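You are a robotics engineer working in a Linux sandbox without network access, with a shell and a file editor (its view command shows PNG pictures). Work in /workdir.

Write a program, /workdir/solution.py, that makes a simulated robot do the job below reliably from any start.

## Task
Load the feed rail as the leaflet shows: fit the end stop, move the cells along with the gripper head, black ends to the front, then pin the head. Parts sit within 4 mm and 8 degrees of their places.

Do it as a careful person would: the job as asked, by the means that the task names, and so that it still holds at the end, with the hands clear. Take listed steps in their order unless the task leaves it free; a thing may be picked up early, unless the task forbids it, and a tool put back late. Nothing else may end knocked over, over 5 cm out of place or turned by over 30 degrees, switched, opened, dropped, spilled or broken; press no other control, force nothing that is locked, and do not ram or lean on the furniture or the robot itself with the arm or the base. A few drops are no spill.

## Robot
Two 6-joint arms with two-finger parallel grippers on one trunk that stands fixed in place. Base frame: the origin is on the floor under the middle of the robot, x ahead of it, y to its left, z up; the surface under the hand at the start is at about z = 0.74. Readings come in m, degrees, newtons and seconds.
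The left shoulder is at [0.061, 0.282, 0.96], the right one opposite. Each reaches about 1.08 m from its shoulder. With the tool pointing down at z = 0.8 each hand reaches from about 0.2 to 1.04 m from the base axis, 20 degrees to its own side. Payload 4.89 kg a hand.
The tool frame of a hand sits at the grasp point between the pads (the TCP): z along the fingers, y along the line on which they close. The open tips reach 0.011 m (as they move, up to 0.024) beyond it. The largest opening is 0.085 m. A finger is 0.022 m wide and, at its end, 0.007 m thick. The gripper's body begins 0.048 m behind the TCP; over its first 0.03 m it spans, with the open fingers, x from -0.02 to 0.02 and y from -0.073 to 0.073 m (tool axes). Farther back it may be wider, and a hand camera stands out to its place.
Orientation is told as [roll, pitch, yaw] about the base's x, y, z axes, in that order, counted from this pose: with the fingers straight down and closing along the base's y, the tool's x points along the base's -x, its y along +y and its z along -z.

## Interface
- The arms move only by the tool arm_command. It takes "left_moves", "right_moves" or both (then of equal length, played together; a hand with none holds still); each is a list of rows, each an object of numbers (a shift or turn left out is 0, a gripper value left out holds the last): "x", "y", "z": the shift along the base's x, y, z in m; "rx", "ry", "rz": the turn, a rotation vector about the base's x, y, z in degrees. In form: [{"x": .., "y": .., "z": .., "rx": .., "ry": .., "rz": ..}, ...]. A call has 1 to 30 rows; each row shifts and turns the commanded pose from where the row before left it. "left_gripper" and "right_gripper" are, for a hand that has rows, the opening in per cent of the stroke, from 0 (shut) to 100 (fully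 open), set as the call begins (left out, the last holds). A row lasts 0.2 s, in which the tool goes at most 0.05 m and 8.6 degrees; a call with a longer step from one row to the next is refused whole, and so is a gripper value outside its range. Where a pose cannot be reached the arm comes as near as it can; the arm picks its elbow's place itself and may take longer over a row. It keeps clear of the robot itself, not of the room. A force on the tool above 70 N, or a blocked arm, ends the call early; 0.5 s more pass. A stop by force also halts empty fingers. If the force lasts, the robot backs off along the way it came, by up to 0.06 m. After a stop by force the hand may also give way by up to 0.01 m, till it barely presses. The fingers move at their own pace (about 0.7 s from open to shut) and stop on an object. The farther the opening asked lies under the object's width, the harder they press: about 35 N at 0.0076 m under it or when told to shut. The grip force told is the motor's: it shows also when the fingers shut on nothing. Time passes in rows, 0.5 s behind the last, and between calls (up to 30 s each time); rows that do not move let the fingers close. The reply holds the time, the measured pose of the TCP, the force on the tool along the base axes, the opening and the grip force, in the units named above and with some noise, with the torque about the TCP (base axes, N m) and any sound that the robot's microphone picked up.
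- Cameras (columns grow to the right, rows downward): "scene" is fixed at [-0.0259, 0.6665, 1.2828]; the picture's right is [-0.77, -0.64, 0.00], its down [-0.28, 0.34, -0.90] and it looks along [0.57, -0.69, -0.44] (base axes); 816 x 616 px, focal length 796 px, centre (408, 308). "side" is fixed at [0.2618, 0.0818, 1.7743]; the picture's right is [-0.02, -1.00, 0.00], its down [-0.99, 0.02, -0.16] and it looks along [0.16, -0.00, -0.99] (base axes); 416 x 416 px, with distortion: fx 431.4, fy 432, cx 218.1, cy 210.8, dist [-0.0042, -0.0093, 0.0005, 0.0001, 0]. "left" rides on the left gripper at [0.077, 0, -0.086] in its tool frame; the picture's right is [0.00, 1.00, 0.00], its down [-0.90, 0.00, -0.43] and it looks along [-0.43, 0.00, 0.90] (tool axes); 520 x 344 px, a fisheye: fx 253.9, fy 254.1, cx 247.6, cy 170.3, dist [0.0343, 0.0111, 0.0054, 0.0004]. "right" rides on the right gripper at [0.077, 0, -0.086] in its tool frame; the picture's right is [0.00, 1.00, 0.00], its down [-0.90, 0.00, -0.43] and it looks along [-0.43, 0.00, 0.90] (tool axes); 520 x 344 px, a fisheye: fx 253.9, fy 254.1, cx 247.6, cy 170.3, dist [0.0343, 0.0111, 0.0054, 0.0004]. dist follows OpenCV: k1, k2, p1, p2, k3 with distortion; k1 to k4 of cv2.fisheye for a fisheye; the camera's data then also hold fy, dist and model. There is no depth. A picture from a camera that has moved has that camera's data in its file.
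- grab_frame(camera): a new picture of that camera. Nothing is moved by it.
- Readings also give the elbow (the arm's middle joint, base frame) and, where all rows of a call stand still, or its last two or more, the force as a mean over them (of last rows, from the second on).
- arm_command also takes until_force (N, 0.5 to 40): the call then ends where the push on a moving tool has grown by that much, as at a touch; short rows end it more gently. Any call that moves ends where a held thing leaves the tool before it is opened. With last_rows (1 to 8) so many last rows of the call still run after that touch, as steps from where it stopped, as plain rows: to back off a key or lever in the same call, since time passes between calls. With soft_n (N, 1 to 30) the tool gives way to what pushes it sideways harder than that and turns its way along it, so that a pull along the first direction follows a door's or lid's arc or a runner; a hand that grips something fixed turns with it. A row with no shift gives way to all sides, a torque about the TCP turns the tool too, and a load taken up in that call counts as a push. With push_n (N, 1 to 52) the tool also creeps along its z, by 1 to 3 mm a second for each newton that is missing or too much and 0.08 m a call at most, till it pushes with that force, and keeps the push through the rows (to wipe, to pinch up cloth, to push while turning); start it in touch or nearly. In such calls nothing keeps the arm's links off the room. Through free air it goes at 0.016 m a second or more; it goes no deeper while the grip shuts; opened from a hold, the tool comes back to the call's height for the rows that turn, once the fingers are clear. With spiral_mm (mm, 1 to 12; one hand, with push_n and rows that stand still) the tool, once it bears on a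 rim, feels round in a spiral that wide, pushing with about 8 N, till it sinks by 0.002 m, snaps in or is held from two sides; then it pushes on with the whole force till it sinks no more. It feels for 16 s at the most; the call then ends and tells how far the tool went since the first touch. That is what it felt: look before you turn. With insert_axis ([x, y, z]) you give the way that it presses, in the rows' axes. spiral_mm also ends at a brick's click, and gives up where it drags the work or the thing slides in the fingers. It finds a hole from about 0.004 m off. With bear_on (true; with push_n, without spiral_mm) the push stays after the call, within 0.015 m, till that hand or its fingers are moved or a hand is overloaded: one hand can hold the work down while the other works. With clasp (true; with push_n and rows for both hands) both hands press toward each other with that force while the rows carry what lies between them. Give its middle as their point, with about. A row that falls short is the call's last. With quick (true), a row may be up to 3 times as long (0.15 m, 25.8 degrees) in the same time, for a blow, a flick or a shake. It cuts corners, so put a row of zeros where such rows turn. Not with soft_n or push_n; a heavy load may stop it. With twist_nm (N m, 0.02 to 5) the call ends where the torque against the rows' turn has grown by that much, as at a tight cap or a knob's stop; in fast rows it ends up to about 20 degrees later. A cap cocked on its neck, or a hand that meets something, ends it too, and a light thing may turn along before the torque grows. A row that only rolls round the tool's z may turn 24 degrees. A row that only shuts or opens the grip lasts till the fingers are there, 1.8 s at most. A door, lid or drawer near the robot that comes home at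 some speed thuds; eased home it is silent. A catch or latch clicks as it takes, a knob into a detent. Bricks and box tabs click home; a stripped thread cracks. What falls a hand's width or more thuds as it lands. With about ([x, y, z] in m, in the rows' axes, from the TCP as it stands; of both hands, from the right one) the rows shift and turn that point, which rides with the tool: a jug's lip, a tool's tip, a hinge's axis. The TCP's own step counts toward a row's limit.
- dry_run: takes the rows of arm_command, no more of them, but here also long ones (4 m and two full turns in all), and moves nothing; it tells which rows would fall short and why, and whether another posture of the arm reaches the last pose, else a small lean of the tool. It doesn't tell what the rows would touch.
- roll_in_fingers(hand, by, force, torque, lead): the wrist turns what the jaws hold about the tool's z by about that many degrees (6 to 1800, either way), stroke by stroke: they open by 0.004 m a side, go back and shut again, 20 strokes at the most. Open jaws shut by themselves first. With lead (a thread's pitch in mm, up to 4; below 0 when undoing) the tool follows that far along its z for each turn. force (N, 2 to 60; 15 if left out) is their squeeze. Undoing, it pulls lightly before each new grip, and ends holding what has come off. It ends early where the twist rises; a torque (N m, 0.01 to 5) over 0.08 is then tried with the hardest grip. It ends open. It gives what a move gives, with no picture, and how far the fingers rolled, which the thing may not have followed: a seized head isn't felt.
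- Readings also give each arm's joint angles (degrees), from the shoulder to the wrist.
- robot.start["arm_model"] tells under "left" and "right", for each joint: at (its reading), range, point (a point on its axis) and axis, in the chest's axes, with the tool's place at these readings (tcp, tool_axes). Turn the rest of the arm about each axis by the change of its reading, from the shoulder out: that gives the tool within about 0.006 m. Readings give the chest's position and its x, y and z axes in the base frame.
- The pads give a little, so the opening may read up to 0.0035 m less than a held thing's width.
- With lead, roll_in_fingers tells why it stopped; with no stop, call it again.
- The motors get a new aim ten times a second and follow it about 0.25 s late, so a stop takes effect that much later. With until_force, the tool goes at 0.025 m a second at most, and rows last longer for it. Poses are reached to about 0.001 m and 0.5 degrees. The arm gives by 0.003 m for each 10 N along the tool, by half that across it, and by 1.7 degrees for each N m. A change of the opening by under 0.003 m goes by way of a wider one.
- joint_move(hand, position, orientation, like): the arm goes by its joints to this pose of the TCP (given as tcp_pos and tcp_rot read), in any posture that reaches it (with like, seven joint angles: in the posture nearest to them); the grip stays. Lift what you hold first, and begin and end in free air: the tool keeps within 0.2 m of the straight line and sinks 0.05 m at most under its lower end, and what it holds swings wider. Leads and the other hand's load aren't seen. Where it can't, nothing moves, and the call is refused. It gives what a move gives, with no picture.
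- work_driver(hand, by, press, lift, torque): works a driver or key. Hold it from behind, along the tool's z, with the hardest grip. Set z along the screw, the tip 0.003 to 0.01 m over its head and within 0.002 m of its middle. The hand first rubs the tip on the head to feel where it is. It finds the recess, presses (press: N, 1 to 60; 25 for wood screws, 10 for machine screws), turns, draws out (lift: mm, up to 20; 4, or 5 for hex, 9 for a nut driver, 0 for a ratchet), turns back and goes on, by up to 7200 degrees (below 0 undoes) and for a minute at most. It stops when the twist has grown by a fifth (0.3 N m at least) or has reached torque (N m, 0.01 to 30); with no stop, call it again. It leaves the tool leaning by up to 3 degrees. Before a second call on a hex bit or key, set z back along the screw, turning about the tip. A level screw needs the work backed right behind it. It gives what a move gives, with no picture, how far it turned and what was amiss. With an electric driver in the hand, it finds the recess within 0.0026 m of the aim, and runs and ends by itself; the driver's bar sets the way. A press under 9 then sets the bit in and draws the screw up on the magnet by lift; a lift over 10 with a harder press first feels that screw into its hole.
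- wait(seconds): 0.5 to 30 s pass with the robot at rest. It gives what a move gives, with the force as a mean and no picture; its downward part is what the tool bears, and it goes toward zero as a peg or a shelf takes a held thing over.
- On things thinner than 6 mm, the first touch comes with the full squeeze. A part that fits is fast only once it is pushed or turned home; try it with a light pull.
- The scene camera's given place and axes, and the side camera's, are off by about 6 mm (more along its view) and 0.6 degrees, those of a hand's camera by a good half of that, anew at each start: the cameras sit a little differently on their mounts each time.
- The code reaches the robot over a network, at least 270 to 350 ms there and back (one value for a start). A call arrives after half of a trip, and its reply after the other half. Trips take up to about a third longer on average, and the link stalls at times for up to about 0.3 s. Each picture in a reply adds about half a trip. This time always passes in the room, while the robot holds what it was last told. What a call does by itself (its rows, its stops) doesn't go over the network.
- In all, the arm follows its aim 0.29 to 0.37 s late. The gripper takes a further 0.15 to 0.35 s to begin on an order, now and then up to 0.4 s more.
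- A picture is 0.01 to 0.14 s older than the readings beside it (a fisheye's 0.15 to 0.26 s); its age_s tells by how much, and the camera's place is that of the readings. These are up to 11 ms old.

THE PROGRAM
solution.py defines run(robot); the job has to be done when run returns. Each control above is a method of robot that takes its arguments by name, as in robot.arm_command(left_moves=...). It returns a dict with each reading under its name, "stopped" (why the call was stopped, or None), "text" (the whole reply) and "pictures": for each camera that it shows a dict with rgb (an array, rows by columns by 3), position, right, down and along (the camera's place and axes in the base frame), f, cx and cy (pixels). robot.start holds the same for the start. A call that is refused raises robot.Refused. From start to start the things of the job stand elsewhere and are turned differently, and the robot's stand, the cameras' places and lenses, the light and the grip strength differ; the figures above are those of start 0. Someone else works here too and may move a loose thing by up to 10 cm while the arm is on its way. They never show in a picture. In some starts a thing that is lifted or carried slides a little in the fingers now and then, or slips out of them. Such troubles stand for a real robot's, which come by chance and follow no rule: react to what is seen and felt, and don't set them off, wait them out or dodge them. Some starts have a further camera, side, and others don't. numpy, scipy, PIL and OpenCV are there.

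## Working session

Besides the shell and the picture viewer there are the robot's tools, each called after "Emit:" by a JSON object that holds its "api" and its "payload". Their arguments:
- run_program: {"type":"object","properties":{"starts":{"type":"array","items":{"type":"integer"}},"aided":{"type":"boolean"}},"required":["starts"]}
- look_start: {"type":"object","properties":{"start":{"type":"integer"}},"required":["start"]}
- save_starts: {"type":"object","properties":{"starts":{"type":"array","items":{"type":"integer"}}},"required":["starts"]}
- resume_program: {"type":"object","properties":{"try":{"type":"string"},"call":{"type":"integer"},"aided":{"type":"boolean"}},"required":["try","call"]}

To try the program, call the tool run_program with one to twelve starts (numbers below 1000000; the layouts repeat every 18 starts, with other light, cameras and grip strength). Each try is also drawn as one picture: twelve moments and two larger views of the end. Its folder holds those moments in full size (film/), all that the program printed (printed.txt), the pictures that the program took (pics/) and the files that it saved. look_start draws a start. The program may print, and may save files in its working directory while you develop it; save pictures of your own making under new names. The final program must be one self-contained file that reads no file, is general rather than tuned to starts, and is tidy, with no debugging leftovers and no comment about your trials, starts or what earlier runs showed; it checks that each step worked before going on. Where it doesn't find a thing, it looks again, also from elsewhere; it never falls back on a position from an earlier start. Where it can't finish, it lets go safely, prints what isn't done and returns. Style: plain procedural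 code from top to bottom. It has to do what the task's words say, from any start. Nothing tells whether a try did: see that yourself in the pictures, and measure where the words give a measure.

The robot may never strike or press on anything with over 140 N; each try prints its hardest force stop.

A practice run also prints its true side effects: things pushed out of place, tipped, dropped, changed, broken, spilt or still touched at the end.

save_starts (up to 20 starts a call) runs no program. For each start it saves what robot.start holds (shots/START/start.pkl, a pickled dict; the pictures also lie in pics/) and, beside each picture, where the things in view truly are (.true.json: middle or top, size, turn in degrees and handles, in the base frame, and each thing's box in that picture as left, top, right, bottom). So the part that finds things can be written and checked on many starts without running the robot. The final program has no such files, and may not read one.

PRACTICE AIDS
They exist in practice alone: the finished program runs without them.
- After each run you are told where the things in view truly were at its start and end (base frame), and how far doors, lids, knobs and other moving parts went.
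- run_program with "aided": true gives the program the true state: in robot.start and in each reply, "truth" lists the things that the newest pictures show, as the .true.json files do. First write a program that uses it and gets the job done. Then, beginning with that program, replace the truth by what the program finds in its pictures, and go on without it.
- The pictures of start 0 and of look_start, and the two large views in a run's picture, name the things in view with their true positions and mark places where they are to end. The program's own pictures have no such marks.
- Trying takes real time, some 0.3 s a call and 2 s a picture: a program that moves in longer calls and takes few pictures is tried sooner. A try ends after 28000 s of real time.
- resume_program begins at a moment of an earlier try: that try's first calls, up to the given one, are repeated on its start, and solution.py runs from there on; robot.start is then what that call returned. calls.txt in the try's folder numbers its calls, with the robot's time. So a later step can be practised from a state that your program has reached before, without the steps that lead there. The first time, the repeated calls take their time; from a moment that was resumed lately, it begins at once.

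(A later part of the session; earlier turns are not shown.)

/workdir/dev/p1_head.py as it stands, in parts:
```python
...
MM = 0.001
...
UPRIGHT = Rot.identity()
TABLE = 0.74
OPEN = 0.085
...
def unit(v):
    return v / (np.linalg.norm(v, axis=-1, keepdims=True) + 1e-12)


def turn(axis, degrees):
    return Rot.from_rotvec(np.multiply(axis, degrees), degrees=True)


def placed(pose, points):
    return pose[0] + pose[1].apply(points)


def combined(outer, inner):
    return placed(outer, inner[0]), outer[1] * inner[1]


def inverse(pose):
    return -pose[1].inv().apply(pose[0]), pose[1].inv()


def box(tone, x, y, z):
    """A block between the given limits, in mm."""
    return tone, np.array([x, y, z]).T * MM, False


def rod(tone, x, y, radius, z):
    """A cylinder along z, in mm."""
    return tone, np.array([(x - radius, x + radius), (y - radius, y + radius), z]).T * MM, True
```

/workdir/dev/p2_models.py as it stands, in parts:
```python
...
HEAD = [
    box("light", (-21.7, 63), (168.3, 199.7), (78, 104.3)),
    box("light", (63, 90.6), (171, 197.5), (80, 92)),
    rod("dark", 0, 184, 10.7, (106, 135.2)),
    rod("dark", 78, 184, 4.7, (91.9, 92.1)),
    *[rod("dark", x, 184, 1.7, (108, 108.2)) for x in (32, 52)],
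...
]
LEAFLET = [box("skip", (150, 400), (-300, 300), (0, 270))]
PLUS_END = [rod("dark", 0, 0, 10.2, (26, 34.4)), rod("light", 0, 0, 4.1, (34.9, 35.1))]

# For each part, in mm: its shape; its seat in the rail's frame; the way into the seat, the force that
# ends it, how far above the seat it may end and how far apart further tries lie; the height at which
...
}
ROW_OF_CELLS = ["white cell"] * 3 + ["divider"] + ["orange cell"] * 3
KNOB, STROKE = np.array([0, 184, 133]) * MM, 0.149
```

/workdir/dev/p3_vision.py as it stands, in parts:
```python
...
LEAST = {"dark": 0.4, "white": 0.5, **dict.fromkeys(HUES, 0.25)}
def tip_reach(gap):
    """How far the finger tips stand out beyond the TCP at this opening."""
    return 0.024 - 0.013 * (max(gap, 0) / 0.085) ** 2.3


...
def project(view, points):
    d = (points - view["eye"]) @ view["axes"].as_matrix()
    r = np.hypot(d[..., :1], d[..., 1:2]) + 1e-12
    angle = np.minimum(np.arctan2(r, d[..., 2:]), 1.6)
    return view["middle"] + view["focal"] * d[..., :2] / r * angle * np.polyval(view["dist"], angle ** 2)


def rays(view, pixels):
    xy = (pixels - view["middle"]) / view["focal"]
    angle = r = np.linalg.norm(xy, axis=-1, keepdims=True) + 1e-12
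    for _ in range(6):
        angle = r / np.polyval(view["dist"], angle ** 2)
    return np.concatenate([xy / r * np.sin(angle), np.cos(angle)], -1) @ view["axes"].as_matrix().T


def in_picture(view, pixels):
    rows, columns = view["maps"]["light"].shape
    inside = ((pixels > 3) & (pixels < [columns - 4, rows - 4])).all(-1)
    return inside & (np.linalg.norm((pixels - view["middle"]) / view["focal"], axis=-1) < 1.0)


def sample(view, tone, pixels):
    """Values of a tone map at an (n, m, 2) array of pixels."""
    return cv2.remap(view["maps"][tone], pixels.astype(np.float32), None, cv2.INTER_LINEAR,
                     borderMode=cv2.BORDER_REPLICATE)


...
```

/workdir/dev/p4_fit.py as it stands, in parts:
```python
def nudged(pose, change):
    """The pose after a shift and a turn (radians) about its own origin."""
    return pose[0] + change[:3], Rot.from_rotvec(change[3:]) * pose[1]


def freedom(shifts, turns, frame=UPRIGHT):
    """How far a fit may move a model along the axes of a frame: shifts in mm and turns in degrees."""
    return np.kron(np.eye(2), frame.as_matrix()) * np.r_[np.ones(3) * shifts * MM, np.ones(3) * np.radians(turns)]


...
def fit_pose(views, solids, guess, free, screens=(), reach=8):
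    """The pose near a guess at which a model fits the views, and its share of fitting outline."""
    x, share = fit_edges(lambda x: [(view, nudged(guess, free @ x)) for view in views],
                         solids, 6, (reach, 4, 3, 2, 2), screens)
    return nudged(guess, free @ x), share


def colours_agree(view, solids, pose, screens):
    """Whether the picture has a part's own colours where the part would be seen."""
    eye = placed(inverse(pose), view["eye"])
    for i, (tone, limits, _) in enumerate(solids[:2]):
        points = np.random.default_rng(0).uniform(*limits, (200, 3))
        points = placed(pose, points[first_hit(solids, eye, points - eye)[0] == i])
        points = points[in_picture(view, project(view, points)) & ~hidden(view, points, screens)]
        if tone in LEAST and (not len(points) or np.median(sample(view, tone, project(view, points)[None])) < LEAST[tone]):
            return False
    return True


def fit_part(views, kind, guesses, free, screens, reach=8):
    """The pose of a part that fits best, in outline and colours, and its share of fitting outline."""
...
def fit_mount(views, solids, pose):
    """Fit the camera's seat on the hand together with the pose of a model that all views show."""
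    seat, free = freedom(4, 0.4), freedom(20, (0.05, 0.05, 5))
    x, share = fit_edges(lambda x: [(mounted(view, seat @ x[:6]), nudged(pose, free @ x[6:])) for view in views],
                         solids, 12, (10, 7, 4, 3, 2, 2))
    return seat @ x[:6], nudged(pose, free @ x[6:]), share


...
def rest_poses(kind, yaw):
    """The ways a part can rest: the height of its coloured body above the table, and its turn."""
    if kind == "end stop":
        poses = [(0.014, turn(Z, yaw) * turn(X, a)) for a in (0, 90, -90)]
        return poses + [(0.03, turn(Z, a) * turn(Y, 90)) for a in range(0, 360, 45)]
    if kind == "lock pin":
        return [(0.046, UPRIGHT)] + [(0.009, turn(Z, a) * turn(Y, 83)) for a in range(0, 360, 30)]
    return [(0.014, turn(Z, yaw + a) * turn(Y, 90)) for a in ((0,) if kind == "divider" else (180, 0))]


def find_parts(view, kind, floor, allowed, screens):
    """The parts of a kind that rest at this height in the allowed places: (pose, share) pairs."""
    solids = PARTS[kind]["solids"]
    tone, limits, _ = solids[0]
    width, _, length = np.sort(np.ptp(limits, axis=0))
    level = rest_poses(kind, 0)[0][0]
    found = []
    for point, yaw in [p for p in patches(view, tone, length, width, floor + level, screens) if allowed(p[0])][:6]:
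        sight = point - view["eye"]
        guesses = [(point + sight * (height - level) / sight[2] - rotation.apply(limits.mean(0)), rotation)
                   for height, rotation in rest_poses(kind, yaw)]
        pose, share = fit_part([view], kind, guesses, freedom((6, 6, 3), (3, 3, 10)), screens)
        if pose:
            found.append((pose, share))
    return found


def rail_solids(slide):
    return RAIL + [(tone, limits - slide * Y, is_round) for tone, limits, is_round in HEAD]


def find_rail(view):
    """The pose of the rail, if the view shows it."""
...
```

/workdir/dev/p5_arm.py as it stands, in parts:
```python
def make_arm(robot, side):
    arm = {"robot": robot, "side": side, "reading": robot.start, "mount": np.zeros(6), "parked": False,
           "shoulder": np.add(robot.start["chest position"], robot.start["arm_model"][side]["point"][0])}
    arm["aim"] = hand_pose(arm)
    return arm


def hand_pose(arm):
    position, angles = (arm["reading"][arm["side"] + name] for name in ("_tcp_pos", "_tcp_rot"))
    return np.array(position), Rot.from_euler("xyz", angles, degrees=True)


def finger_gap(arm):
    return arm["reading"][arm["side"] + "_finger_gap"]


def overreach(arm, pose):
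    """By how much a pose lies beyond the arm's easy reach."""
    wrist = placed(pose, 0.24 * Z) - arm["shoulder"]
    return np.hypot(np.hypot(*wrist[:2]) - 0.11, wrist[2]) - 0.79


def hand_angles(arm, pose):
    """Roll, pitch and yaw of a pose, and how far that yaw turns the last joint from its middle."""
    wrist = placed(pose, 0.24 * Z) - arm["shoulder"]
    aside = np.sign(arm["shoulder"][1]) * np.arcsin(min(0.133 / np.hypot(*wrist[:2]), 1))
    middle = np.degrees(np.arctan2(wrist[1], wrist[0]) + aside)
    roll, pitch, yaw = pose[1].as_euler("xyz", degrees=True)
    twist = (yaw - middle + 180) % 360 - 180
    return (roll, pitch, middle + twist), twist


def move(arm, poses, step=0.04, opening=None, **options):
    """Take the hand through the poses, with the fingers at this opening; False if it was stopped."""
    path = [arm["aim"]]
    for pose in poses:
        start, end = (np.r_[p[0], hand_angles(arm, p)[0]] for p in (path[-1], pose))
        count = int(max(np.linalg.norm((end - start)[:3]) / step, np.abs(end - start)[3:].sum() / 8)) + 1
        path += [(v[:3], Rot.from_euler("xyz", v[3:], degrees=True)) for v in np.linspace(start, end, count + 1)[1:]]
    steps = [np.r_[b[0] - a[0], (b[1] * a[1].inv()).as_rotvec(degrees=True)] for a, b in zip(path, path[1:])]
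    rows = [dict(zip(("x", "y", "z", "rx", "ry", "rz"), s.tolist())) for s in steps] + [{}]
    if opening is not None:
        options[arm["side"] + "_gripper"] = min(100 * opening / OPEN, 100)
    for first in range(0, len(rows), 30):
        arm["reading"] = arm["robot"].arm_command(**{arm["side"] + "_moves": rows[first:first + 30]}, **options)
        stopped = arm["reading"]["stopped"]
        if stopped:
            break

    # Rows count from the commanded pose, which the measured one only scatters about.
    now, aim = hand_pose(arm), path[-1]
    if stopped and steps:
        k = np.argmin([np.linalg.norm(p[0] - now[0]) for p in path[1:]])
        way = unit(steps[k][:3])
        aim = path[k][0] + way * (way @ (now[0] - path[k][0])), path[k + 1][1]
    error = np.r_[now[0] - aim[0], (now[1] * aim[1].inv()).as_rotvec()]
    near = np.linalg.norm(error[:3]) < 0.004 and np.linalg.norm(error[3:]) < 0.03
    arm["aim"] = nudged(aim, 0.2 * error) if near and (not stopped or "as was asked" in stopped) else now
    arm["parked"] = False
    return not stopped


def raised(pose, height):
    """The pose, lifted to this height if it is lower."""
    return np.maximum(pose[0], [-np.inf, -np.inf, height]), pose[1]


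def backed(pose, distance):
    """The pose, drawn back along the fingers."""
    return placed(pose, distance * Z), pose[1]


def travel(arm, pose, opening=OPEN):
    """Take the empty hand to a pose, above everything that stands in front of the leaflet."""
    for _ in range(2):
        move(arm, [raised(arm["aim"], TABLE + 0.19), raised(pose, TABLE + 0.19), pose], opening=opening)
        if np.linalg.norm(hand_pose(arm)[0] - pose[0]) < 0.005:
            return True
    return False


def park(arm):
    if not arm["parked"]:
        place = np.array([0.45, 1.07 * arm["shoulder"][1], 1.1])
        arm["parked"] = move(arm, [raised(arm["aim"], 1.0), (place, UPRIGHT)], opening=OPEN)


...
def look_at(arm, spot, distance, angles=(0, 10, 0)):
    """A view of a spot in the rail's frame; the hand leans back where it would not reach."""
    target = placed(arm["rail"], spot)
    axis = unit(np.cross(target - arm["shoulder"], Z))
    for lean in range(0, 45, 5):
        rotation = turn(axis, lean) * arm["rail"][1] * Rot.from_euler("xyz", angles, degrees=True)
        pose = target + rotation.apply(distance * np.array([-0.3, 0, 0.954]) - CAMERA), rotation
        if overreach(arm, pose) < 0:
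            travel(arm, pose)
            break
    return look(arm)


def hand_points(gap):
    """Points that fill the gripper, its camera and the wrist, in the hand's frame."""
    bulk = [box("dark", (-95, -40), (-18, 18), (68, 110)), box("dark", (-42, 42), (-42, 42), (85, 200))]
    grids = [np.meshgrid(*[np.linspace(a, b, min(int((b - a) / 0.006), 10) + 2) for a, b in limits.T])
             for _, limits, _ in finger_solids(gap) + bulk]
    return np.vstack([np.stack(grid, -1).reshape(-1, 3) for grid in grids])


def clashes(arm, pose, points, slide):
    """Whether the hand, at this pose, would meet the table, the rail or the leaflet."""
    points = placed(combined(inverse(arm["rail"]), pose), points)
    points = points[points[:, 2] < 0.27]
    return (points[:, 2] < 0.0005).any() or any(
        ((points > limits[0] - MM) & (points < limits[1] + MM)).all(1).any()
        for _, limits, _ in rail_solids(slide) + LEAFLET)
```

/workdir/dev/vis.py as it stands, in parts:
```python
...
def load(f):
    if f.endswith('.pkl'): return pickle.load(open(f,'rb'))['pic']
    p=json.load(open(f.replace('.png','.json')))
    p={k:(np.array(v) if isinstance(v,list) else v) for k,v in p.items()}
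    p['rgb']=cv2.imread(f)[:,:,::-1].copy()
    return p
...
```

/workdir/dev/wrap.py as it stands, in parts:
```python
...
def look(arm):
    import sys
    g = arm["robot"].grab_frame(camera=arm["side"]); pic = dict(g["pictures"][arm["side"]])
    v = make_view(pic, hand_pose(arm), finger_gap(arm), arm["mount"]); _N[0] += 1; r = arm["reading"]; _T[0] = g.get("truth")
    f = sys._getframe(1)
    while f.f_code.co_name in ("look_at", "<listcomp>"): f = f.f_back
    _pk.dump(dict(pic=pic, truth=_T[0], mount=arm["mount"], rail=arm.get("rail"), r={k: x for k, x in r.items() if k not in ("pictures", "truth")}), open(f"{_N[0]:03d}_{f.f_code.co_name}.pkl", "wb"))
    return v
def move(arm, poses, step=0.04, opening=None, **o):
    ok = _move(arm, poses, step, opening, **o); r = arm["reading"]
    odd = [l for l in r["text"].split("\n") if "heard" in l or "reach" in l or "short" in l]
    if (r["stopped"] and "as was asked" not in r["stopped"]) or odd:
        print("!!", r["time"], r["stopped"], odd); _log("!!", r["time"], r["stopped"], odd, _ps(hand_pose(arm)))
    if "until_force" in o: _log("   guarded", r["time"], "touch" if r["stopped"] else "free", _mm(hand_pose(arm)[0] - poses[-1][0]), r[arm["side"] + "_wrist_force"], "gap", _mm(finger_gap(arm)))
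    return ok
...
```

```bash
cd /workdir/dev; mkdir -p old/v2; cp p[1-6]_*.py wrap.py old/v2/; python - <<'E'
import pickle
s=pickle.load(open('../shots/0/start.pkl','rb'))
for h in ('left','right'):
    m=s['arm_model'][h]
    for k in m: print(h,k,m[k])
E
python - <<'E'
import re
def sub(f,a,b):
    s=open(f).read(); assert s.count(a)==1,(f,a,s.count(a)); open(f,'w').write(s.replace(a,b))
f='p2_models.py'
s=open(f).read()
i=s.index('# For each part'); j=s.index('ROW_OF_CELLS =')
s=s[:i]+'''# For each part, in mm: its shape; its seat in the rail's frame; the height and the lane beside the seat in
# which it is carried; the way into the seat, the force that ends it, how far above the seat the hand may
# stop, what share of that the part falls by itself and how far apart further tries lie; its width; the
# level of the finger tips on it at 0, 45 and 90 degrees; and the degrees by which it may turn between them.
CELL = {"seat": (0, 85, 66.6), "level": turn(Y, -90), "carry": 100, "lane": 0,
        "way in": [(-3, 0, 17), (0.8, 0, 6), (0.5, 0, -3)], "touch": 4, "slack": 2.3, "fall": 0, "hunt": 0.7,
        "width": 21.2, "tips": (-7.5, 0, 0), "play": (3, 4, 0.7)}
PARTS = {
    "white cell": dict(CELL, solids=[rod("white", 0, 0, 10.7, (-35.1, 26)), *PLUS_END]),
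    "orange cell": dict(CELL, solids=[rod("orange", 0, 0, 10.7, (-35, 26)), *PLUS_END]),
    "divider": dict(CELL, solids=[rod("blue", 0, 0, 10.6, (-34.5, 34.5))]),
    "end stop": {
        "solids": [box("red", (-29.6, 29.6), (-12.7, 12.7), (-25.5, 2.3)), rod("dark", 0, 0, 7.7, (2.3, 25)),
                   *[rod("dark", x, 0, 3.1, (2.3, 2.5)) for x in (-20, 20)]],
        "seat": (0, -152.3, 82), "level": UPRIGHT, "carry": 140, "lane": 0,
        "way in": [(0, 0, 18), (0, 0, -4)], "touch": 5, "slack": 4, "fall": 0, "hunt": 0.45,
        "width": 16, "tips": (5.3, 11.5, 15), "play": (0.7, 4, 3)},
    "lock pin": {
        "solids": [rod("yellow", 0, 0, 9, (7, 24.8)), rod("steel", 0, 0, 4, (-23.5, 7)),
                   rod("yellow", 0, 0, 8, (24.8, 25.8))],
        "seat": (77.8, 35.3, 87), "level": UPRIGHT, "carry": 135, "lane": 60,
        "way in": [(0, 0, 40), (0, 0, -5)], "touch": 8, "slack": 10, "fall": 7, "hunt": 0.9,
        "width": 18, "tips": (9.4, 12.5, 16.5), "play": (0.7, 1, 0.7)},
}
'''+s[j:]
s=s.replace('LEAFLET = [box("skip", (150, 400), (-300, 300), (0, 270))]','LEAFLET = [box("skip", (120, 400), (-300, 300), (0, 70)), box("skip", (160, 400), (-300, 300), (0, 270))]')
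s=s.replace('KNOB, STROKE =','SPARE_PLACE = np.array([8, 105, 55.1]) * MM\nKNOB, STROKE =')
open(f,'w').write(s)

f='p1_head.py'
sub(f,'''def box(tone''','''def lean(pose):
    """The degrees by which a pose's z axis leans from the vertical."""
    return np.degrees(np.arccos(np.clip(pose[1].apply(Z)[2], -1, 1)))


def same_pose(a, b, distance, degrees):
    return np.linalg.norm(a[0] - b[0]) < distance and np.degrees((a[1] * b[1].inv()).magnitude()) < degrees


def box(tone''')

f='p3_vision.py'
s=open(f).read()
i=s.index('def rays('); j=s.index('def in_picture')
open('util.py','a').write(s[i:j])
s=s[:i]+s[j:]
open(f,'w').write(s.rstrip('\n')+'\n')

f='p4_fit.py'
sub(f,'turn(Y, 83)','turn(Y, 90)')
sub(f,'''def find_parts(view, kind, floor, allowed, screens):
    """The parts of a kind that rest at this height in the allowed places: (pose, share) pairs."""
    solids = PARTS[kind]["solids"]
    tone, limits, _ = solids[0]
''','''def find_parts(views, kind, floor, allowed, screens):
    """The parts of a kind that rest at this height in the allowed places: (pose, share) pairs."""
    view, (tone, limits, _) = views[0], PARTS[kind]["solids"][0]
''')
sub(f,'fit_part([view], kind, guesses, freedom((6, 6, 3)','fit_part(views, kind, guesses, freedom((6, 6, 3)')
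sub(f,'''        if tone in LEAST and (not len(points) or np.median(sample(view, tone, project(view, points)[None])) < LEAST[tone]):
            return False
''','''        like = np.median(sample(view, tone, project(view, points)[None])) if len(points) else 0
        if like < LEAST.get(tone, 0):
            return False
''')

f='p5_arm.py'
sub(f,'''    roll, pitch, yaw = pose[1].as_euler("xyz", degrees=True)
    twist = (yaw - middle + 180) % 360 - 180
    return (roll, pitch, middle + twist), twist
''','''    twist = np.degrees(np.arctan2(*(pose[1].inv() * turn(Z, middle)).apply(Y)[:2]))
    roll, pitch, yaw = pose[1].as_euler("xyz", degrees=True)
    return (roll, pitch, yaw + 360 * round((middle + twist - yaw) / 360)), twist
''')
sub(f,'and how far that yaw turns the last joint from its middle','and how far it turns the last joint from its middle')
sub(f,'False if it was stopped.','False if it did not get there.')
sub(f,'''    return not stopped
''','''    return not stopped and same_pose(now, path[-1], 0.006, 4)
''')
sub(f,'''    for _ in range(2):
        move(arm, [raised(arm["aim"], TABLE + 0.19), raised(pose, TABLE + 0.19), pose], opening=opening)
        if np.linalg.norm(hand_pose(arm)[0] - pose[0]) < 0.005:
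            return True
    return False
''','''    height = TABLE + 0.19
    return any(move(arm, [raised(arm["aim"], height), raised(pose, height), pose], opening=opening) for _ in range(2))
''')
sub(f,'''    for lean in range(0, 45, 5):
        rotation = turn(axis, lean) *''','''    for degrees in range(0, 45, 5):
        rotation = turn(axis, degrees) *''')
s=open(f).read()
i=s.index('def clashes(')
s=s[:i]+'''def clashes(arm, pose, points, slide, margin=MM):
    """Whether the hand, at this pose, would meet the table, the rail or the leaflet, or reach under them."""
    points = placed(combined(inverse(arm["rail"]), pose), points)
    points = points[points[:, 2] < 0.28]
    return (points[:, 2] < margin).any() or any(
        ((points[:, :2] > limits[0, :2] - margin).all(1) & (points < limits[1] + margin).all(1)).any()
        for _, limits, _ in rail_solids(slide) + LEAFLET)
'''
open(f,'w').write(s)
E
cat > p6_job.py <<'E'


def take_arm(job, side):
    """The arm that works next; the other one gets out of its way."""
    park(job["left" if side == "right" else "right"])
    return job[side]


def locate_rail(job):
    """A rough pose of the rail: from where the hands are, else from above other parts of the table."""
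    for side in ("right", "left"):
        rail = find_rail(look(job[side]))
        if rail:
            return rail
    for side, x, y in [("right", 0.5, 0), ("right", 0.7, -0.1), ("right", 0.35, -0.1), ("right", 0.55, -0.35),
                       ("left", 0.7, 0.2), ("left", 0.5, 0.35)]:
        arm = take_arm(job, side)
        travel(arm, (np.array([x, y, 1.12]), UPRIGHT))
        rail = find_rail(look(arm))
        if rail:
            return rail
    return None


def calibrate(arm, rail):
    """Find how this hand's camera sits and where this arm has the rail, from five sides."""
    arm["rail"], s = rail, np.sign(arm["shoulder"][1])
    stations = [(0.02, 0.11, 0.3, (0, 10, 0)), (0.02, 0.08, 0.25, (0, 0, -50 * s)), (0.02, 0.03, 0.25, (20 * s, 0, 0)),
                (0.02, 0.12, 0.25, (-20 * s, 0, 50 * s)), (-0.1, 0.08, 0.32, (0, 10, 0))]
    for _ in range(2):
        views = [look_at(arm, (x, s * y, 0.06), distance, angles) for x, y, distance, angles in stations]
        arm["mount"], arm["rail"], share = fit_mount(views, rail_solids(0), arm["rail"])
        if share > 0.7:
            return True
    return False


def rail_screen(job, arm):
    return [(rail_solids(job["slide"]), arm["rail"])]


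def loose_parts(job, arm, views, kind):
    """The poses of the parts of a kind that the views show on the rail or on the table around it."""
    def on_rail(point):
        x, y, _ = placed(inverse(arm["rail"]), point)
        return -0.06 < x < 0.095 and (0.025 if kind in ROW_OF_CELLS else -0.2) < y < 0.21

    def on_table(point):
        x, y, _ = placed(inverse(arm["rail"]), point)
        return x < 0.15 and y < 0.4 and not (-0.05 < x < 0.09 and abs(y - 0.01) < 0.205)

    screens = rail_screen(job, arm)
    found = find_parts(views, kind, TABLE + 0.056, on_rail, screens) if job["mishap"] else []
    return found + sorted(find_parts(views, kind, TABLE, on_table, screens), key=lambda part: -part[1])


def sightings(job, arm, kind):
    """Look for a part from one station after another, and yield each pose at which one is seen."""
    near = (-0.12, 0.06) if kind in ROW_OF_CELLS else (-0.11, -0.18)
    stations = [near, (-0.02, 0.08), (-0.02, -0.15), (-0.16, -0.08), (-0.14, 0.24), (-0.1, -0.36), near]
    for x, y in stations[job["mishap"]:]:
        for pose, _ in loose_parts(job, arm, [look_at(arm, (x, y, 0.02), 0.35)], kind):
            yield pose


def seat_of(arm, kind, offset=(0, 0, 0)):
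    """The pose of a part in its seat, shifted by so many mm."""
    return combined(arm["rail"], (np.add(PARTS[kind]["seat"], offset) * MM, PARTS[kind]["level"]))


def spare_pose(arm, kind, pose):
    """A fallen part as it lies, but in the load zone and with its handle toward the robot."""
    x, y, _ = pose[1].apply(Z)
    rotation = turn(Z, 180 - np.degrees(np.arctan2(y, x))) * pose[1]
    _, limits, is_round = PARTS[kind]["solids"][0]
    height = limits[1, 0] if is_round else np.abs(rotation.inv().apply(Z))[:2] @ limits[1, :2]
    return combined(arm["rail"], (SPARE_PLACE + height * Z, rotation))


def like_poses(kind, pose):
    """The turns of a resting part that cannot be told apart, with a slight tilt taken as none."""
    _, y, z = pose[1].as_matrix().T
    z = Z if z[2] > 0.96 else unit(z * [1, 1, abs(z[2]) > 0.12])
    if kind == "end stop":
        spins = (0, 180)
    elif z[2] == 1:
        spins = range(0, 360, 45)
    else:
        y, spins = np.cross(z, Z), (0, 25, -25, 180, 205, 155)
    y = unit(y - z * (z @ y))
    rotation = Rot.from_matrix(np.column_stack([np.cross(y, z), y, z]))
    flips = (0, 180) if kind == "divider" else (0,)
    return [(pose[0], rotation * turn(X, flip) * turn(Z, spin)) for flip in flips for spin in spins]


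def grips(kind):
    """The poses that a part can have in the hand, each with a cost."""
    part = PARTS[kind]
    for twist in {"end stop": (0, 90), "lock pin": (0,)}.get(kind, (0, 180)):
        for pitch in range(-90, 91, 15):
            rotation = turn(Z, twist) * turn(Y, pitch)
            past_axis = np.sign(pitch) * max(7.5 - 11 * np.cos(np.radians(pitch)), 0)
            tips = turn(Z, twist).apply([-past_axis, 0, np.interp(abs(pitch), (0, 45, 90), part["tips"])]) * MM
            hand = backed((tips, rotation), tip_reach(part["width"] * MM))
            yield int(twist == 90), combined(inverse(hand), (np.zeros(3), part["level"]))


def easiest_hand(job, arm, kind, held, poses, picking):
    """Of the hand poses that have the held part at one of these poses, the easiest that is free: (cost, pose)."""
    part, options = PARTS[kind], []
    for pose in poses:
        hand = combined(pose, inverse(held))
        if lean(hand) < (35 if pose[0][2] < TABLE + 0.045 else 55):
            twist = abs(hand_angles(arm, hand)[1])
            if twist < 170 and overreach(arm, raised(hand, TABLE + (part["carry"] + 30) * MM)) < 0:
                failed = sum(same_pose(hand, other, 0.015, 12) for other in job["blocked"])
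                options.append((lean(hand) / 15 + (twist / (120 if picking else 240)) ** 2 + 3 * failed, hand))
    points = hand_points((part["width"] + 14 * picking) * MM)
    for cost, hand in sorted(options, key=lambda option: option[0]):
        if not clashes(arm, (hand[0] + (3 if picking else part["fall"]) * MM * Z, hand[1]), points, job["slide"]):
            return cost, hand
    return np.inf, None


def plan_grip(job, arm, kind, pose):
    """How to take a part to its seat or, if it has fallen and lies badly for that, first to the load zone."""
    goals = [seat_of(arm, kind)]
    if kind not in ROW_OF_CELLS and lean(pose) > 45 and not same_pose(pose, spare_pose(arm, kind, pose), 0.03, 20):
        goals.append(spare_pose(arm, kind, pose))
    for goal in goals:
        options, ends = [], (like_poses(kind, pose), like_poses(kind, goal))
        for cost, held in grips(kind):
            (a, grip), (b, end) = (easiest_hand(job, arm, kind, held, ends[i], picking=i == 0) for i in (0, 1))
            options.append((cost + a + b, grip, end))
        cost, grip, end = min(options, key=lambda option: option[0])
        if cost < np.inf:
            return {"grip": grip, "end": end, "held": combined(inverse(end), goal), "to seat": goal is goals[0]}
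    return None


def holds(arm, kind):
    return abs(finger_gap(arm) - PARTS[kind]["width"] * MM) < 0.004


def close_views(job, arm, grip):
    """Two views of a grip's place: from right over it, where the hand ends, and from beside that."""
    views, points = [], hand_points(OPEN)
    for side in (0.05, 0):
        poses = [(placed(grip, [0, side, back]), grip[1]) for back in np.arange(0.06, 0.2, 0.015)]
        pose = next((p for p in poses if not clashes(arm, p, points, job["slide"], 0.008)), None)
        if pose and overreach(arm, pose) < 0.02 and travel(arm, pose):
            views.insert(0, look(arm))
        elif not side:
            return None
    return views


def approach(job, arm, kind, pose):
    """Bring the open hand over a part until close looks agree with where the hand is; returns the plan."""
    plan = plan_grip(job, arm, kind, pose)
    grip = plan["grip"] if plan else (pose[0] + 0.02 * Z, UPRIGHT)
    for _ in range(4):
        views = close_views(job, arm, grip)
        found = [p for p, _ in loose_parts(job, arm, views, kind)] if views else []
        if not found:
            return None
        pose = min(found, key=lambda p: np.linalg.norm(p[0] - pose[0]))
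        plan = plan_grip(job, arm, kind, pose)
        if not plan or same_pose(plan["grip"], grip, 0.02, 15):
            return plan
        grip = plan["grip"]
    return None


def pick(job, arm, kind, grip):
    """Come down over the part and shut the fingers; where it is not caught, back off."""
    opening = (PARTS[kind]["width"] + 14) * MM
    move(arm, [backed(grip, 0.05)], step=0.015, opening=opening)
    touched = not move(arm, [grip], step=0.004, until_force=6)
    if same_pose(hand_pose(arm), grip, 0.006, 4):
        move(arm, [backed(arm["aim"], 0.0015)] * touched, opening=0)
        if holds(arm, kind):
            return True
        move(arm, [], opening=opening)
    job["blocked"].append(grip)
    move(arm, [backed(grip, 0.06)], step=0.015)
    return False


def see_held(job, arm, kind, held, either_end):
    """Where the part now lies in the fingers, or None if it is not seen there."""
    view, hand = look(arm), hand_pose(arm)
    guesses = [held]
    if either_end:
        guesses += [(held[0] + held[1].apply([0, 0, z]), held[1] * turn(X, 180)) for z in (0, -0.009)]
    slid = [nudged(held, np.array([x, 0, z, 0, tilt, 0])) for tilt in (0, 0.2, -0.2, 0.45, -0.45)
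            for x in (0, 0.009, -0.009) for z in (0, -0.007, 0.007)]
    along_part = hand[1] * turn(Y, np.degrees(np.arctan2(*held[1].apply(Z)[::2])))
    free = freedom((3, 0.5, 3), 0, hand[1]) + freedom(0, PARTS[kind]["play"], along_part)
    for trials, enough in ((guesses, 0.72), (slid, 0.55)):
        pose, share = fit_part([view], kind, [combined(hand, g) for g in trials], free, rail_screen(job, arm),
                               reach=5 if kind == "lock pin" else 8)
        if pose and share > enough:
            return combined(inverse(hand), pose)
    return None


def off_seat(arm, kind, pose):
    """How far a part at this pose is from its seat, in mm along the rail's axes, and its lean in degrees."""
    offset = combined(inverse(seat_of(arm, kind)), pose)
    return *PARTS[kind]["level"].apply(offset[0]) / MM, lean(offset)


def insert(job, arm, kind, held):
    """Carry the gripped part to its seat and lower it in, a little elsewhere each time that it catches."""
    part = PARTS[kind]

    def hand_at(offset):
        return combined(seat_of(arm, kind, offset), inverse(held))

    x, _, z, _ = off_seat(arm, kind, combined(hand_pose(arm), held))
    x, z = max(x, -100 - part["seat"][0]), max(z + 80, part["carry"] - part["seat"][2])
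    route = [hand_at(offset) for offset in ((x, part["lane"], z), (0, part["lane"], z), (0, 0, z))]
    if not move(arm, [raised(arm["aim"], route[0][0][2]), *route], step=0.02):
        return False
    for attempt in range(16):
        held = holds(arm, kind) and see_held(job, arm, kind, held, kind.endswith("cell") and attempt == 0)
        if not held:
            return False
        aside = turn(Z, 137.5 * attempt).apply(X) * part["hunt"] * np.sqrt(max(attempt - 1, 0))
        way = [hand_at(aside + offset) for offset in part["way in"]]
        if lean(way[0]) > 60 or overreach(arm, way[0]) > 0.015:
            return False
        if move(arm, [raised(way[0], arm["aim"][0][2]), way[0]], step=0.01):
            move(arm, way[1:], step=0.002, until_force=part["touch"])
            if holds(arm, kind) and off_seat(arm, kind, combined(hand_pose(arm), held))[2] < part["slack"]:
                return True
            move(arm, [raised(arm["aim"], way[0][0][2] + 0.005)], step=0.008)
    return False


def let_go(arm, kind):
    move(arm, [], opening=(PARTS[kind]["width"] + 9) * MM)
    move(arm, [backed(arm["aim"], 0.03), raised(backed(arm["aim"], 0.03), arm["aim"][0][2] + 0.07)], step=0.02)


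def set_down(arm, kind, pose):
    """Carry the held part till the hand is over this pose, and lower it until it stands."""
    height = TABLE + 0.2
    move(arm, [raised(arm["aim"], height), raised(pose, height), raised(pose, pose[0][2] + 0.035)], step=0.02)
    if holds(arm, kind):
        move(arm, [(pose[0] - 0.008 * Z, pose[1])], step=0.002, until_force=3)
    let_go(arm, kind)


def seen_seated(job, arm, kind):
    """Look from two sides whether the part lies in its seat; a cell may lie anywhere in the load zone."""
    shifts = sorted(range(-60, 61, 12), key=abs) if kind in ROW_OF_CELLS else (0,)
    guesses = [seat_of(arm, kind, (0, y, 0)) for y in shifts]
    for roll, pitch in ((20, 0), (12, -10)):
        views = [look_at(arm, np.multiply(PARTS[kind]["seat"], MM), 0.22, (a, pitch, 0)) for a in (-roll, roll)]
        pose, _ = fit_part(views, kind, guesses, freedom((3, 8, 3), 3, arm["rail"][1]), rail_screen(job, arm))
        if pose:
            x, y, z, tilt = off_seat(arm, kind, pose)
            if abs(x) < 3.5 and abs(y) < 3.5 + 1.1 * max(shifts) and abs(z) < 2.5 and tilt < 5:
                return True
    return False


def find_slide(job, arm, view):
    """How far the head has been slid from its rear end, or None if it is not seen."""
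    for slide in sorted(np.arange(0, STROKE + 0.01, 0.01), key=lambda s: abs(s - job["slide"])):
        guess = combined(arm["rail"], (-slide * Y, UPRIGHT))
        pose, share = fit_pose([view], HEAD, guess, freedom((0.3, 8, 0.3), 0, arm["rail"][1]))
        if share > 0.65:
            return -placed(inverse(arm["rail"]), pose[0])[1]
    return None


def stroke_head(job, stay):
    """Take the head by its knob and push it home; unless it is to stay, draw it back again."""
    arm = take_arm(job, "left")

    def knob_at(slide):
        return combined(arm["rail"], (KNOB - slide * Y, UPRIGHT))

    for attempt in range(3):
        if attempt:
            slide = find_slide(job, arm, look_at(arm, (0.02, 0.1, 0.08), 0.24))
            if slide is None:
                continue
            job["slide"] = slide
        travel(arm, backed(knob_at(job["slide"]), 0.035), opening=0.04)
        if move(arm, [knob_at(job["slide"])], step=0.005, until_force=6):
            move(arm, [], opening=0)
        home = False
        if abs(finger_gap(arm) - 0.022) < 0.004:
            move(arm, [knob_at(STROKE + 0.0025)], step=0.006, until_force=15)
            home = np.linalg.norm(hand_pose(arm)[0] - knob_at(STROKE)[0]) < 0.003
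            job["slide"] = STROKE if home and stay else 0.002
            if not (home and stay):
                move(arm, [knob_at(job["slide"])], step=0.015)
        move(arm, [], opening=0.04)
        move(arm, [backed(arm["aim"], 0.05)], step=0.02)
        if home:
            return True
    return False


def keep_head_home(job, arm):
    """Push the head home again if it is seen to have been knocked back."""
    slide = find_slide(job, arm, look_at(arm, (0.02, 0.06, 0.08), 0.24))
    if slide is not None and slide < STROKE - 0.0018:
        job["slide"] = slide
        stroke_head(job, stay=True)


def fit_in(job, kind):
    """Find a part of this kind and put it into its seat; after a miss or a slip, find it anew."""
    sides = ["left", "right"] if kind in ROW_OF_CELLS else ["right", "left"]
    job["mishap"], job["blocked"] = False, []
    for _ in range(10):
        plan = None
        for side in sides:
            arm = take_arm(job, side)
            plan = next(filter(None, (approach(job, arm, kind, pose) for pose in sightings(job, arm, kind))), None)
            if plan:
                break
        if not plan:
            return False
        if not pick(job, arm, kind, plan["grip"]):
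            continue
        if plan["to seat"] and insert(job, arm, kind, plan["held"]):
            let_go(arm, kind)
        elif holds(arm, kind):
            set_down(arm, kind, plan["grip" if plan["to seat"] else "end"])
        if plan["to seat"] and seen_seated(job, arm, kind):
            return True
        job["mishap"] = True
        if plan["to seat"] and kind == "lock pin":
            keep_head_home(job, arm)
    return False


def row_complete(job):
    """Look whether the head is home and each cell lies in its place, with its black end to the front."""
    arm = take_arm(job, "left")
    unseen, home = set(range(len(ROW_OF_CELLS))), False
    for y, angles in ((-0.04, (0, -5, 0)), (-0.08, (0, -15, 0)), (0, (0, 10, 0))):
        view = look_at(arm, (0, y, 0.07), 0.23, angles)
        slide = find_slide(job, arm, view)
        home |= slide is not None and abs(slide - STROKE) < 0.002
        for i in list(unseen):
            kind = ROW_OF_CELLS[i]
            pose = seat_of(arm, kind, (0, -PARTS[kind]["seat"][1] - 21.3 * (len(ROW_OF_CELLS) - 1 - i), 0))
            if colours_agree(view, PARTS[kind]["solids"], pose, rail_screen(job, arm)):
                unseen.remove(i)
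        if home and not unseen:
            return True
    return False


def load_rail(job):
    """Work through the leaflet; returns what is not done, or None."""
    rail = locate_rail(job)
    if not rail or not all(calibrate(take_arm(job, side), rail) for side in ("left", "right")):
        return "the rail was not found, so nothing is fitted"
    if not fit_in(job, "end stop"):
        return "the end stop, the cells and the pin are not fitted"
    for number, kind in enumerate(ROW_OF_CELLS, 1):
        if not fit_in(job, kind):
            return f"piece {number} of the row ({kind}), those after it and the pin are not fitted"
        if not stroke_head(job, stay=number == len(ROW_OF_CELLS)):
            return f"the head did not push piece {number} home; those after it and the pin are not fitted"
    if not row_complete(job):
        return "the row does not look as the leaflet shows, and the head is not pinned"
    if not fit_in(job, "lock pin"):
        return "the head is not pinned"
    return None


def run(robot):
    job = {"left": make_arm(robot, "left"), "right": make_arm(robot, "right"), "slide": 0}
    undone = load_rail(job)
    for side in ("left", "right"):
        park(job[side])
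    print(f"Not finished: {undone}." if undone else "The rail is loaded and the head is pinned.")
E
cat > t10.py <<'E'
from util import *
import json,time,sys
class R: pass
def setup(s):
    r=R(); r.start=pickle.load(open(f'../shots/{s}/start.pkl','rb'))
    T={(t['name'],tuple(t['centre'])):t for f in glob.glob(f'../shots/{s}/pics/*.true.json') for t in json.load(open(f))['things']}.values()
    H=[t for t in T if 'head' in t['name']][0]; O=np.array([H['centre'][0]-0.0228,H['centre'][1]-0.182,0.74])
    job={'left':make_arm(r,'left'),'right':make_arm(r,'right'),'slide':0,'blocked':[]}
    for h in('left','right'): job[h]['rail']=(O,UPRIGHT)
    return job,T,O
def sh(job,h,k,p):
    pl=plan_grip(job,job[h],k,p)
    if not pl: return None
    return [np.round(hand_angles(job[h],e)[0]).astype(int).tolist() for e in (pl['grip'],pl['end'])]+([] if pl['to seat'] else ['spare'])
if __name__=='__main__':
  for s in range(18):
    job,T,O=setup(s); out=[]; t0=time.time()
    for t in T:
        c=np.array(t['centre'])
        if t['name']=='end stop': job['slide']=0; out.append(('stop',sh(job,'right','end stop',(c,turn(Z,t['yaw']+90)))))
        if t['name']=='lock pin': job['slide']=0.149; out.append(('pin',sh(job,'right','lock pin',(c,UPRIGHT))))
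        if 'divider' in t['name']:
            job['slide']=0
            for a in (0,180): out.append(('cell',sh(job,'left','white cell',(c,turn(Z,t['yaw']+90+a)*turn(Y,-90)))))
    print(s,np.round(O[:2],3),sorted(out,key=lambda o:o[0]),round(time.time()-t0,1))
    for h in ('right','left'):
        out=[]
        job['slide']=0.149; out.append(sh(job,h,'lock pin',spare_pose(job[h],'lock pin',(O,turn(Y,90)))))
        job['slide']=0
        for rot in (turn(X,90),turn(Y,90)): out.append(sh(job,h,'end stop',spare_pose(job[h],'end stop',(O,rot))))
        print('     ',h,out)
E
export OMP_NUM_THREADS=1; python t10.py
```

```text
left at [-0.38, -3.79, 0.0, 103.21, 99.43, 90.0, -0.36]
left range [[-170.0, 170.0], [-95.0, 112.0], [0.0, 0.0], [2.0, 164.0], [-66.0, 273.0], [-170.0, 170.0], [-175.0, 175.0]]
left point [[0.06, 0.42, 0.0], [0.0609, 0.282, 0.0], [0.0609, 0.282, 0.0], [0.032, 0.4128, 0.4241], [0.4187, 0.4154, 0.3599], [0.4195, 0.2884, 0.3599], [0.5195, 0.289, 0.2599]]
left axis [[0.0, 0.0, -1.0], [-0.0066, 1.0, 0.0], [0.0, 0.0, 0.0], [-0.0066, 1.0, 0.0], [0.0066, -1.0, 0.0], [1.0, 0.0066, 0.0], [0.0, 0.0, 1.0]]
left slides [False, False, False, False, False, False, False]
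left tcp [0.5195, 0.289, 0.1178]
left tool_axes [[-1.0, -0.0004, 0.0], [-0.0004, 1.0, 0.0], [0.0, 0.0, -1.0]]
right at [16.5, 7.42, 0.0, 89.89, 97.37, 89.95, 16.5]
right range [[-170.0, 170.0], [-95.0, 112.0], [0.0, 0.0], [2.0, 164.0], [-66.0, 273.0], [-170.0, 170.0], [-175.0, 175.0]]
right point [[0.06, -0.42, 0.0], [0.0208, -0.2877, 0.0], [0.0208, -0.2877, 0.0], [0.1107, -0.3977, 0.4214], [0.4835, -0.2873, 0.3715], [0.4474, -0.1655, 0.3715], [0.5433, -0.137, 0.2716]]
right axis [[0.0, 0.0, 1.0], [-0.284, 0.9588, 0.0], [0.0, 0.0, 0.0], [-0.284, 0.9588, 0.0], [0.284, -0.9588, 0.0], [-0.9588, -0.284, -0.001], [0.0007, 0.0011, -1.0]]
right slides [False, False, False, False, False, False, False]
right tcp [0.5434, -0.1368, 0.1296]
right tool_axes [[-1.0, 0.0, -0.0007], [0.0, 1.0, 0.0011], [0.0007, 0.0011, -1.0]]
0 [0.532 0.   ] [('cell', [[0, 0, 10], [0, 0, 0]]), ('cell', [[0, 0, 10], [0, 0, -180]]), ('pin', [[0, 0, 0], [0, 0, 0]]), ('stop', [[0, 0, 16], [0, 0, 0]])] 0.9
      right [[[0, -45, 0], [0, 45, 180]], [[0, -45, 0], [0, 45, 90]], [[0, -45, 0], [0, 45, 180]]]
      left [[[0, -45, 0], [0, 45, -180]], [[0, -45, 0], [0, 45, 90]], [[0, -45, 0], [0, 45, -180]]]
1 [0.582 0.   ] [('cell', [[0, 0, -7], [0, 0, 0]]), ('cell', [[0, 0, -7], [0, 0, -180]]), ('pin', [[0, 0, 0], [0, 0, 0]]), ('stop', [[0, 0, -3], [0, 0, 0]])] 0.8
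      right [[[0, -45, 0], [0, 45, 180]], [[0, -45, 0], [0, 45, 90]], [[0, -45, 0], [0, 45, 180]]]
      left [[[0, -45, 0], [0, 45, -180]], [[0, -45, 0], [0, 45, 90]], [[0, -45, 0], [0, 45, -180]]]
2 [0.482 0.   ] [('cell', [[0, 0, 0], [0, 0, 0]]), ('cell', [[0, 0, 0], [0, 0, -180]]), ('pin', [[0, 0, 0], [0, 0, 0]]), ('stop', [[0, 0, 16], [0, 0, 0]])] 0.8
      right [[[0, -45, 0], [0, 45, 180]], [[0, -45, 0], [0, 45, 90]], [[0, -45, 0], [0, 45, 180]]]
      left [[[0, -45, 0], [0, 45, -180]], [[0, -45, 0], [0, 45, -90]], [[0, -45, 0], [0, 45, -180]]]
3 [0.482 0.   ] [('cell', [[0, 0, -14], [0, 0, 0]]), ('cell', [[0, 0, -14], [0, 0, -180]]), ('pin', [[0, 0, 0], [0, 0, 0]]), ('stop', [[0, 0, 9], [0, 0, 0]])] 0.9
      right [[[0, -45, 0], [0, 45, 180]], [[0, -45, 0], [0, 45, 90]], [[0, -45, 0], [0, 45, 180]]]
      left [[[0, -45, 0], [0, 45, -180]], [[0, -45, 0], [0, 45, -90]], [[0, -45, 0], [0, 45, -180]]]
4 [0.582 0.   ] [('cell', [[0, 0, 1], [0, 0, 0]]), ('cell', [[0, 0, 1], [0, 0, -180]]), ('pin', [[0, 0, 0], [0, 0, 0]]), ('stop', [[0, 0, 10], [0, 0, 0]])] 0.8
      right [[[0, -45, 0], [0, 45, 180]], [[0, -45, 0], [0, 45, 90]], [[0, -45, 0], [0, 45, 180]]]
      left [[[0, -45, 0], [0, 45, -180]], [[0, -45, 0], [0, 45, 90]], [[0, -45, 0], [0, 45, -180]]]
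5 [ 0.532 -0.05 ] [('cell', [[0, 0, 5], [0, 0, 0]]), ('cell', [[0, 0, 5], [0, 0, -180]]), ('pin', [[0, 0, 0], [0, 0, 0]]), ('stop', [[0, 0, -6], [0, 0, 0]])] 0.9
      right [[[0, -45, 0], [0, 45, 180]], [[0, -45, 0], [0, 45, 90]], [[0, -45, 0], [0, 45, 180]]]
      left [[[0, -45, 0], [0, 45, -180]], [[0, -45, 0], [0, 45, 90]], [[0, -45, 0], [0, 45, -180]]]
6 [ 0.532 -0.05 ] [('cell', [[0, 0, 0], [0, 0, 0]]), ('cell', [[0, 0, 0], [0, 0, -180]]), ('pin', [[0, 0, 0], [0, 0, 0]]), ('stop', [[0, 0, 21], [0, 0, 0]])] 0.8
      right [[[0, -45, 0], [0, 45, 180]], [[0, -45, 0], [0, 45, 90]], [[0, -45, 0], [0, 45, 180]]]
      left [[[0, -45, 0], [0, 45, -180]], [[0, -45, 0], [0, 45, 90]], [[0, -45, 0], [0, 45, -180]]]
7 [0.582 0.   ] [('cell', [[0, 0, -6], [0, 0, 0]]), ('cell', [[0, 0, -6], [0, 0, -180]]), ('pin', [[0, 0, 0], [0, 0, 0]]), ('stop', [[0, 0, 40], [0, 0, 0]])] 0.8
      right [[[0, -45, 0], [0, 45, 180]], [[0, -45, 0], [0, 45, 90]], [[0, -45, 0], [0, 45, 180]]]
      left [[[0, -45, 0], [0, 45, -180]], [[0, -45, 0], [0, 45, 90]], [[0, -45, 0], [0, 45, -180]]]
8 [0.482 0.   ] [('cell', [[0, 0, 0], [0, 0, 0]]), ('cell', [[0, 0, 0], [0, 0, -180]]), ('pin', [[0, 0, 0], [0, 0, 0]]), ('stop', [[0, 0, -9], [0, 0, 0]])] 0.8
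      right [[[0, -45, 0], [0, 45, 180]], [[0, -45, 0], [0, 45, 90]], [[0, -45, 0], [0, 45, 180]]]
      left [[[0, -45, 0], [0, 45, -180]], [[0, -45, 0], [0, 45, -90]], [[0, -45, 0], [0, 45, -180]]]
9 [0.532 0.   ] [('cell', [[0, 0, 5], [0, 0, 0]]), ('cell', [[0, 0, 5], [0, 0, -180]]), ('pin', [[0, 0, 0], [0, 0, 0]]), ('stop', [[0, 0, 67], [0, 0, 0]])] 0.8
      right [[[0, -45, 0], [0, 45, 180]], [[0, -45, 0], [0, 45, 90]], [[0, -45, 0], [0, 45, 180]]]
      left [[[0, -45, 0], [0, 45, -180]], [[0, -45, 0], [0, 45, 90]], [[0, -45, 0], [0, 45, -180]]]
10 [0.482 0.   ] [('cell', [[0, 0, -8], [0, 0, 0]]), ('cell', [[0, 0, -8], [0, 0, -180]]), ('pin', [[0, 0, 0], [0, 0, 0]]), ('stop', [[0, 0, 6], [0, 0, 0]])] 0.8
      right [[[0, -45, 0], [0, 45, 180]], [[0, -45, 0], [0, 45, 90]], [[0, -45, 0], [0, 45, 180]]]
      left [[[0, -45, 0], [0, 45, -180]], [[0, -45, 0], [0, 45, -90]], [[0, -45, 0], [0, 45, -180]]]
11 [0.582 0.   ] [('cell', [[0, 0, -4], [0, 0, 0]]), ('cell', [[0, 0, -4], [0, 0, -180]]), ('pin', [[0, 0, 0], [0, 0, 0]]), ('stop', [[0, 0, 14], [0, 0, 0]])] 0.8
      right [[[0, -45, 0], [0, 45, 180]], [[0, -45, 0], [0, 45, 90]], [[0, -45, 0], [0, 45, 180]]]
      left [[[0, -45, 0], [0, 45, -180]], [[0, -45, 0], [0, 45, 90]], [[0, -45, 0], [0, 45, -180]]]
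12 [ 0.532 -0.1  ] [('cell', [[0, 0, 15], [0, 0, 0]]), ('cell', [[0, 0, 15], [0, 0, -180]]), ('pin', [[0, 0, 0], [0, 0, 0]]), ('stop', [[0, 0, 91], [0, 0, 0]])] 0.8
      right [[[0, -45, 0], [0, 45, 180]], [[0, -45, 0], [0, 45, 90]], [[0, 45, 180], [0, -45, 0]]]
      left [[[0, -45, 0], [0, 45, -180]], [[0, -45, 0], [0, 45, 90]], [[0, -45, 0], [0, 45, -180]]]
13 [0.532 0.   ] [('cell', [[0, 0, 5], [0, 0, 0]]), ('cell', [[0, 0, 5], [0, 0, -180]]), ('pin', [[0, 0, 0], [0, 0, 0]]), ('stop', [[0, 0, -21], [0, 0, 0]])] 0.9
      right [[[0, -45, 0], [0, 45, 180]], [[0, -45, 0], [0, 45, 90]], [[0, -45, 0], [0, 45, 180]]]
      left [[[0, -45, 0], [0, 45, -180]], [[0, -45, 0], [0, 45, 90]], [[0, -45, 0], [0, 45, -180]]]
14 [0.482 0.   ] [('cell', [[0, 0, -7], [0, 0, 0]]), ('cell', [[0, 0, -7], [0, 0, -180]]), ('pin', [[0, 0, 0], [0, 0, 0]]), ('stop', [[0, 0, -4], [0, 0, 0]])] 0.8
      right [[[0, -45, 0], [0, 45, 180]], [[0, -45, 0], [0, 45, 90]], [[0, -45, 0], [0, 45, 180]]]
      left [[[0, -45, 0], [0, 45, -180]], [[0, -45, 0], [0, 45, -90]], [[0, -45, 0], [0, 45, -180]]]
15 [ 0.532 -0.05 ] [('cell', [[0, 0, -18], [0, 0, 0]]), ('cell', [[0, 0, -18], [0, 0, -180]]), ('pin', [[0, 0, 0], [0, 0, 0]]), ('stop', [[0, 0, -18], [0, 0, 0]])] 0.8
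      right [[[0, -45, 0], [0, 45, 180]], [[0, -45, 0], [0, 45, 90]], [[0, -45, 0], [0, 45, 180]]]
      left [[[0, -45, 0], [0, 45, -180]], [[0, -45, 0], [0, 45, 90]], [[0, -45, 0], [0, 45, -180]]]
16 [0.782 0.   ] [('cell', [[0, 0, -15], [0, 0, 0]]), ('cell', [[0, 0, -15], [0, 0, -180]]), ('pin', [[0, -15, 0], [0, -15, 0]]), ('stop', [[0, 0, 10], [0, 0, 0]])] 0.6
      right [[[0, -45, 0], [0, 45, 180]], [[0, -45, 0], [0, 45, 90]], [[0, 45, 180], [0, -45, 0]]]
      left [[[0, -45, 0], [0, 45, -180]], [[0, -45, 0], [0, 45, 90]], [[0, -45, 0], [0, 45, -180]]]
17 [0.582 0.   ] [('cell', [[0, 0, 6], [0, 0, 0]]), ('cell', [[0, 0, 6], [0, 0, -180]]), ('pin', [[0, 0, 0], [0, 0, 0]]), ('stop', [[0, 0, -24], [0, 0, 0]])] 0.8
      right [[[0, -45, 0], [0, 45, 180]], [[0, -45, 0], [0, 45, 90]], [[0, -45, 0], [0, 45, 180]]]
      left [[[0, -45, 0], [0, 45, -180]], [[0, -45, 0], [0, 45, 90]], [[0, -45, 0], [0, 45, -180]]]
```

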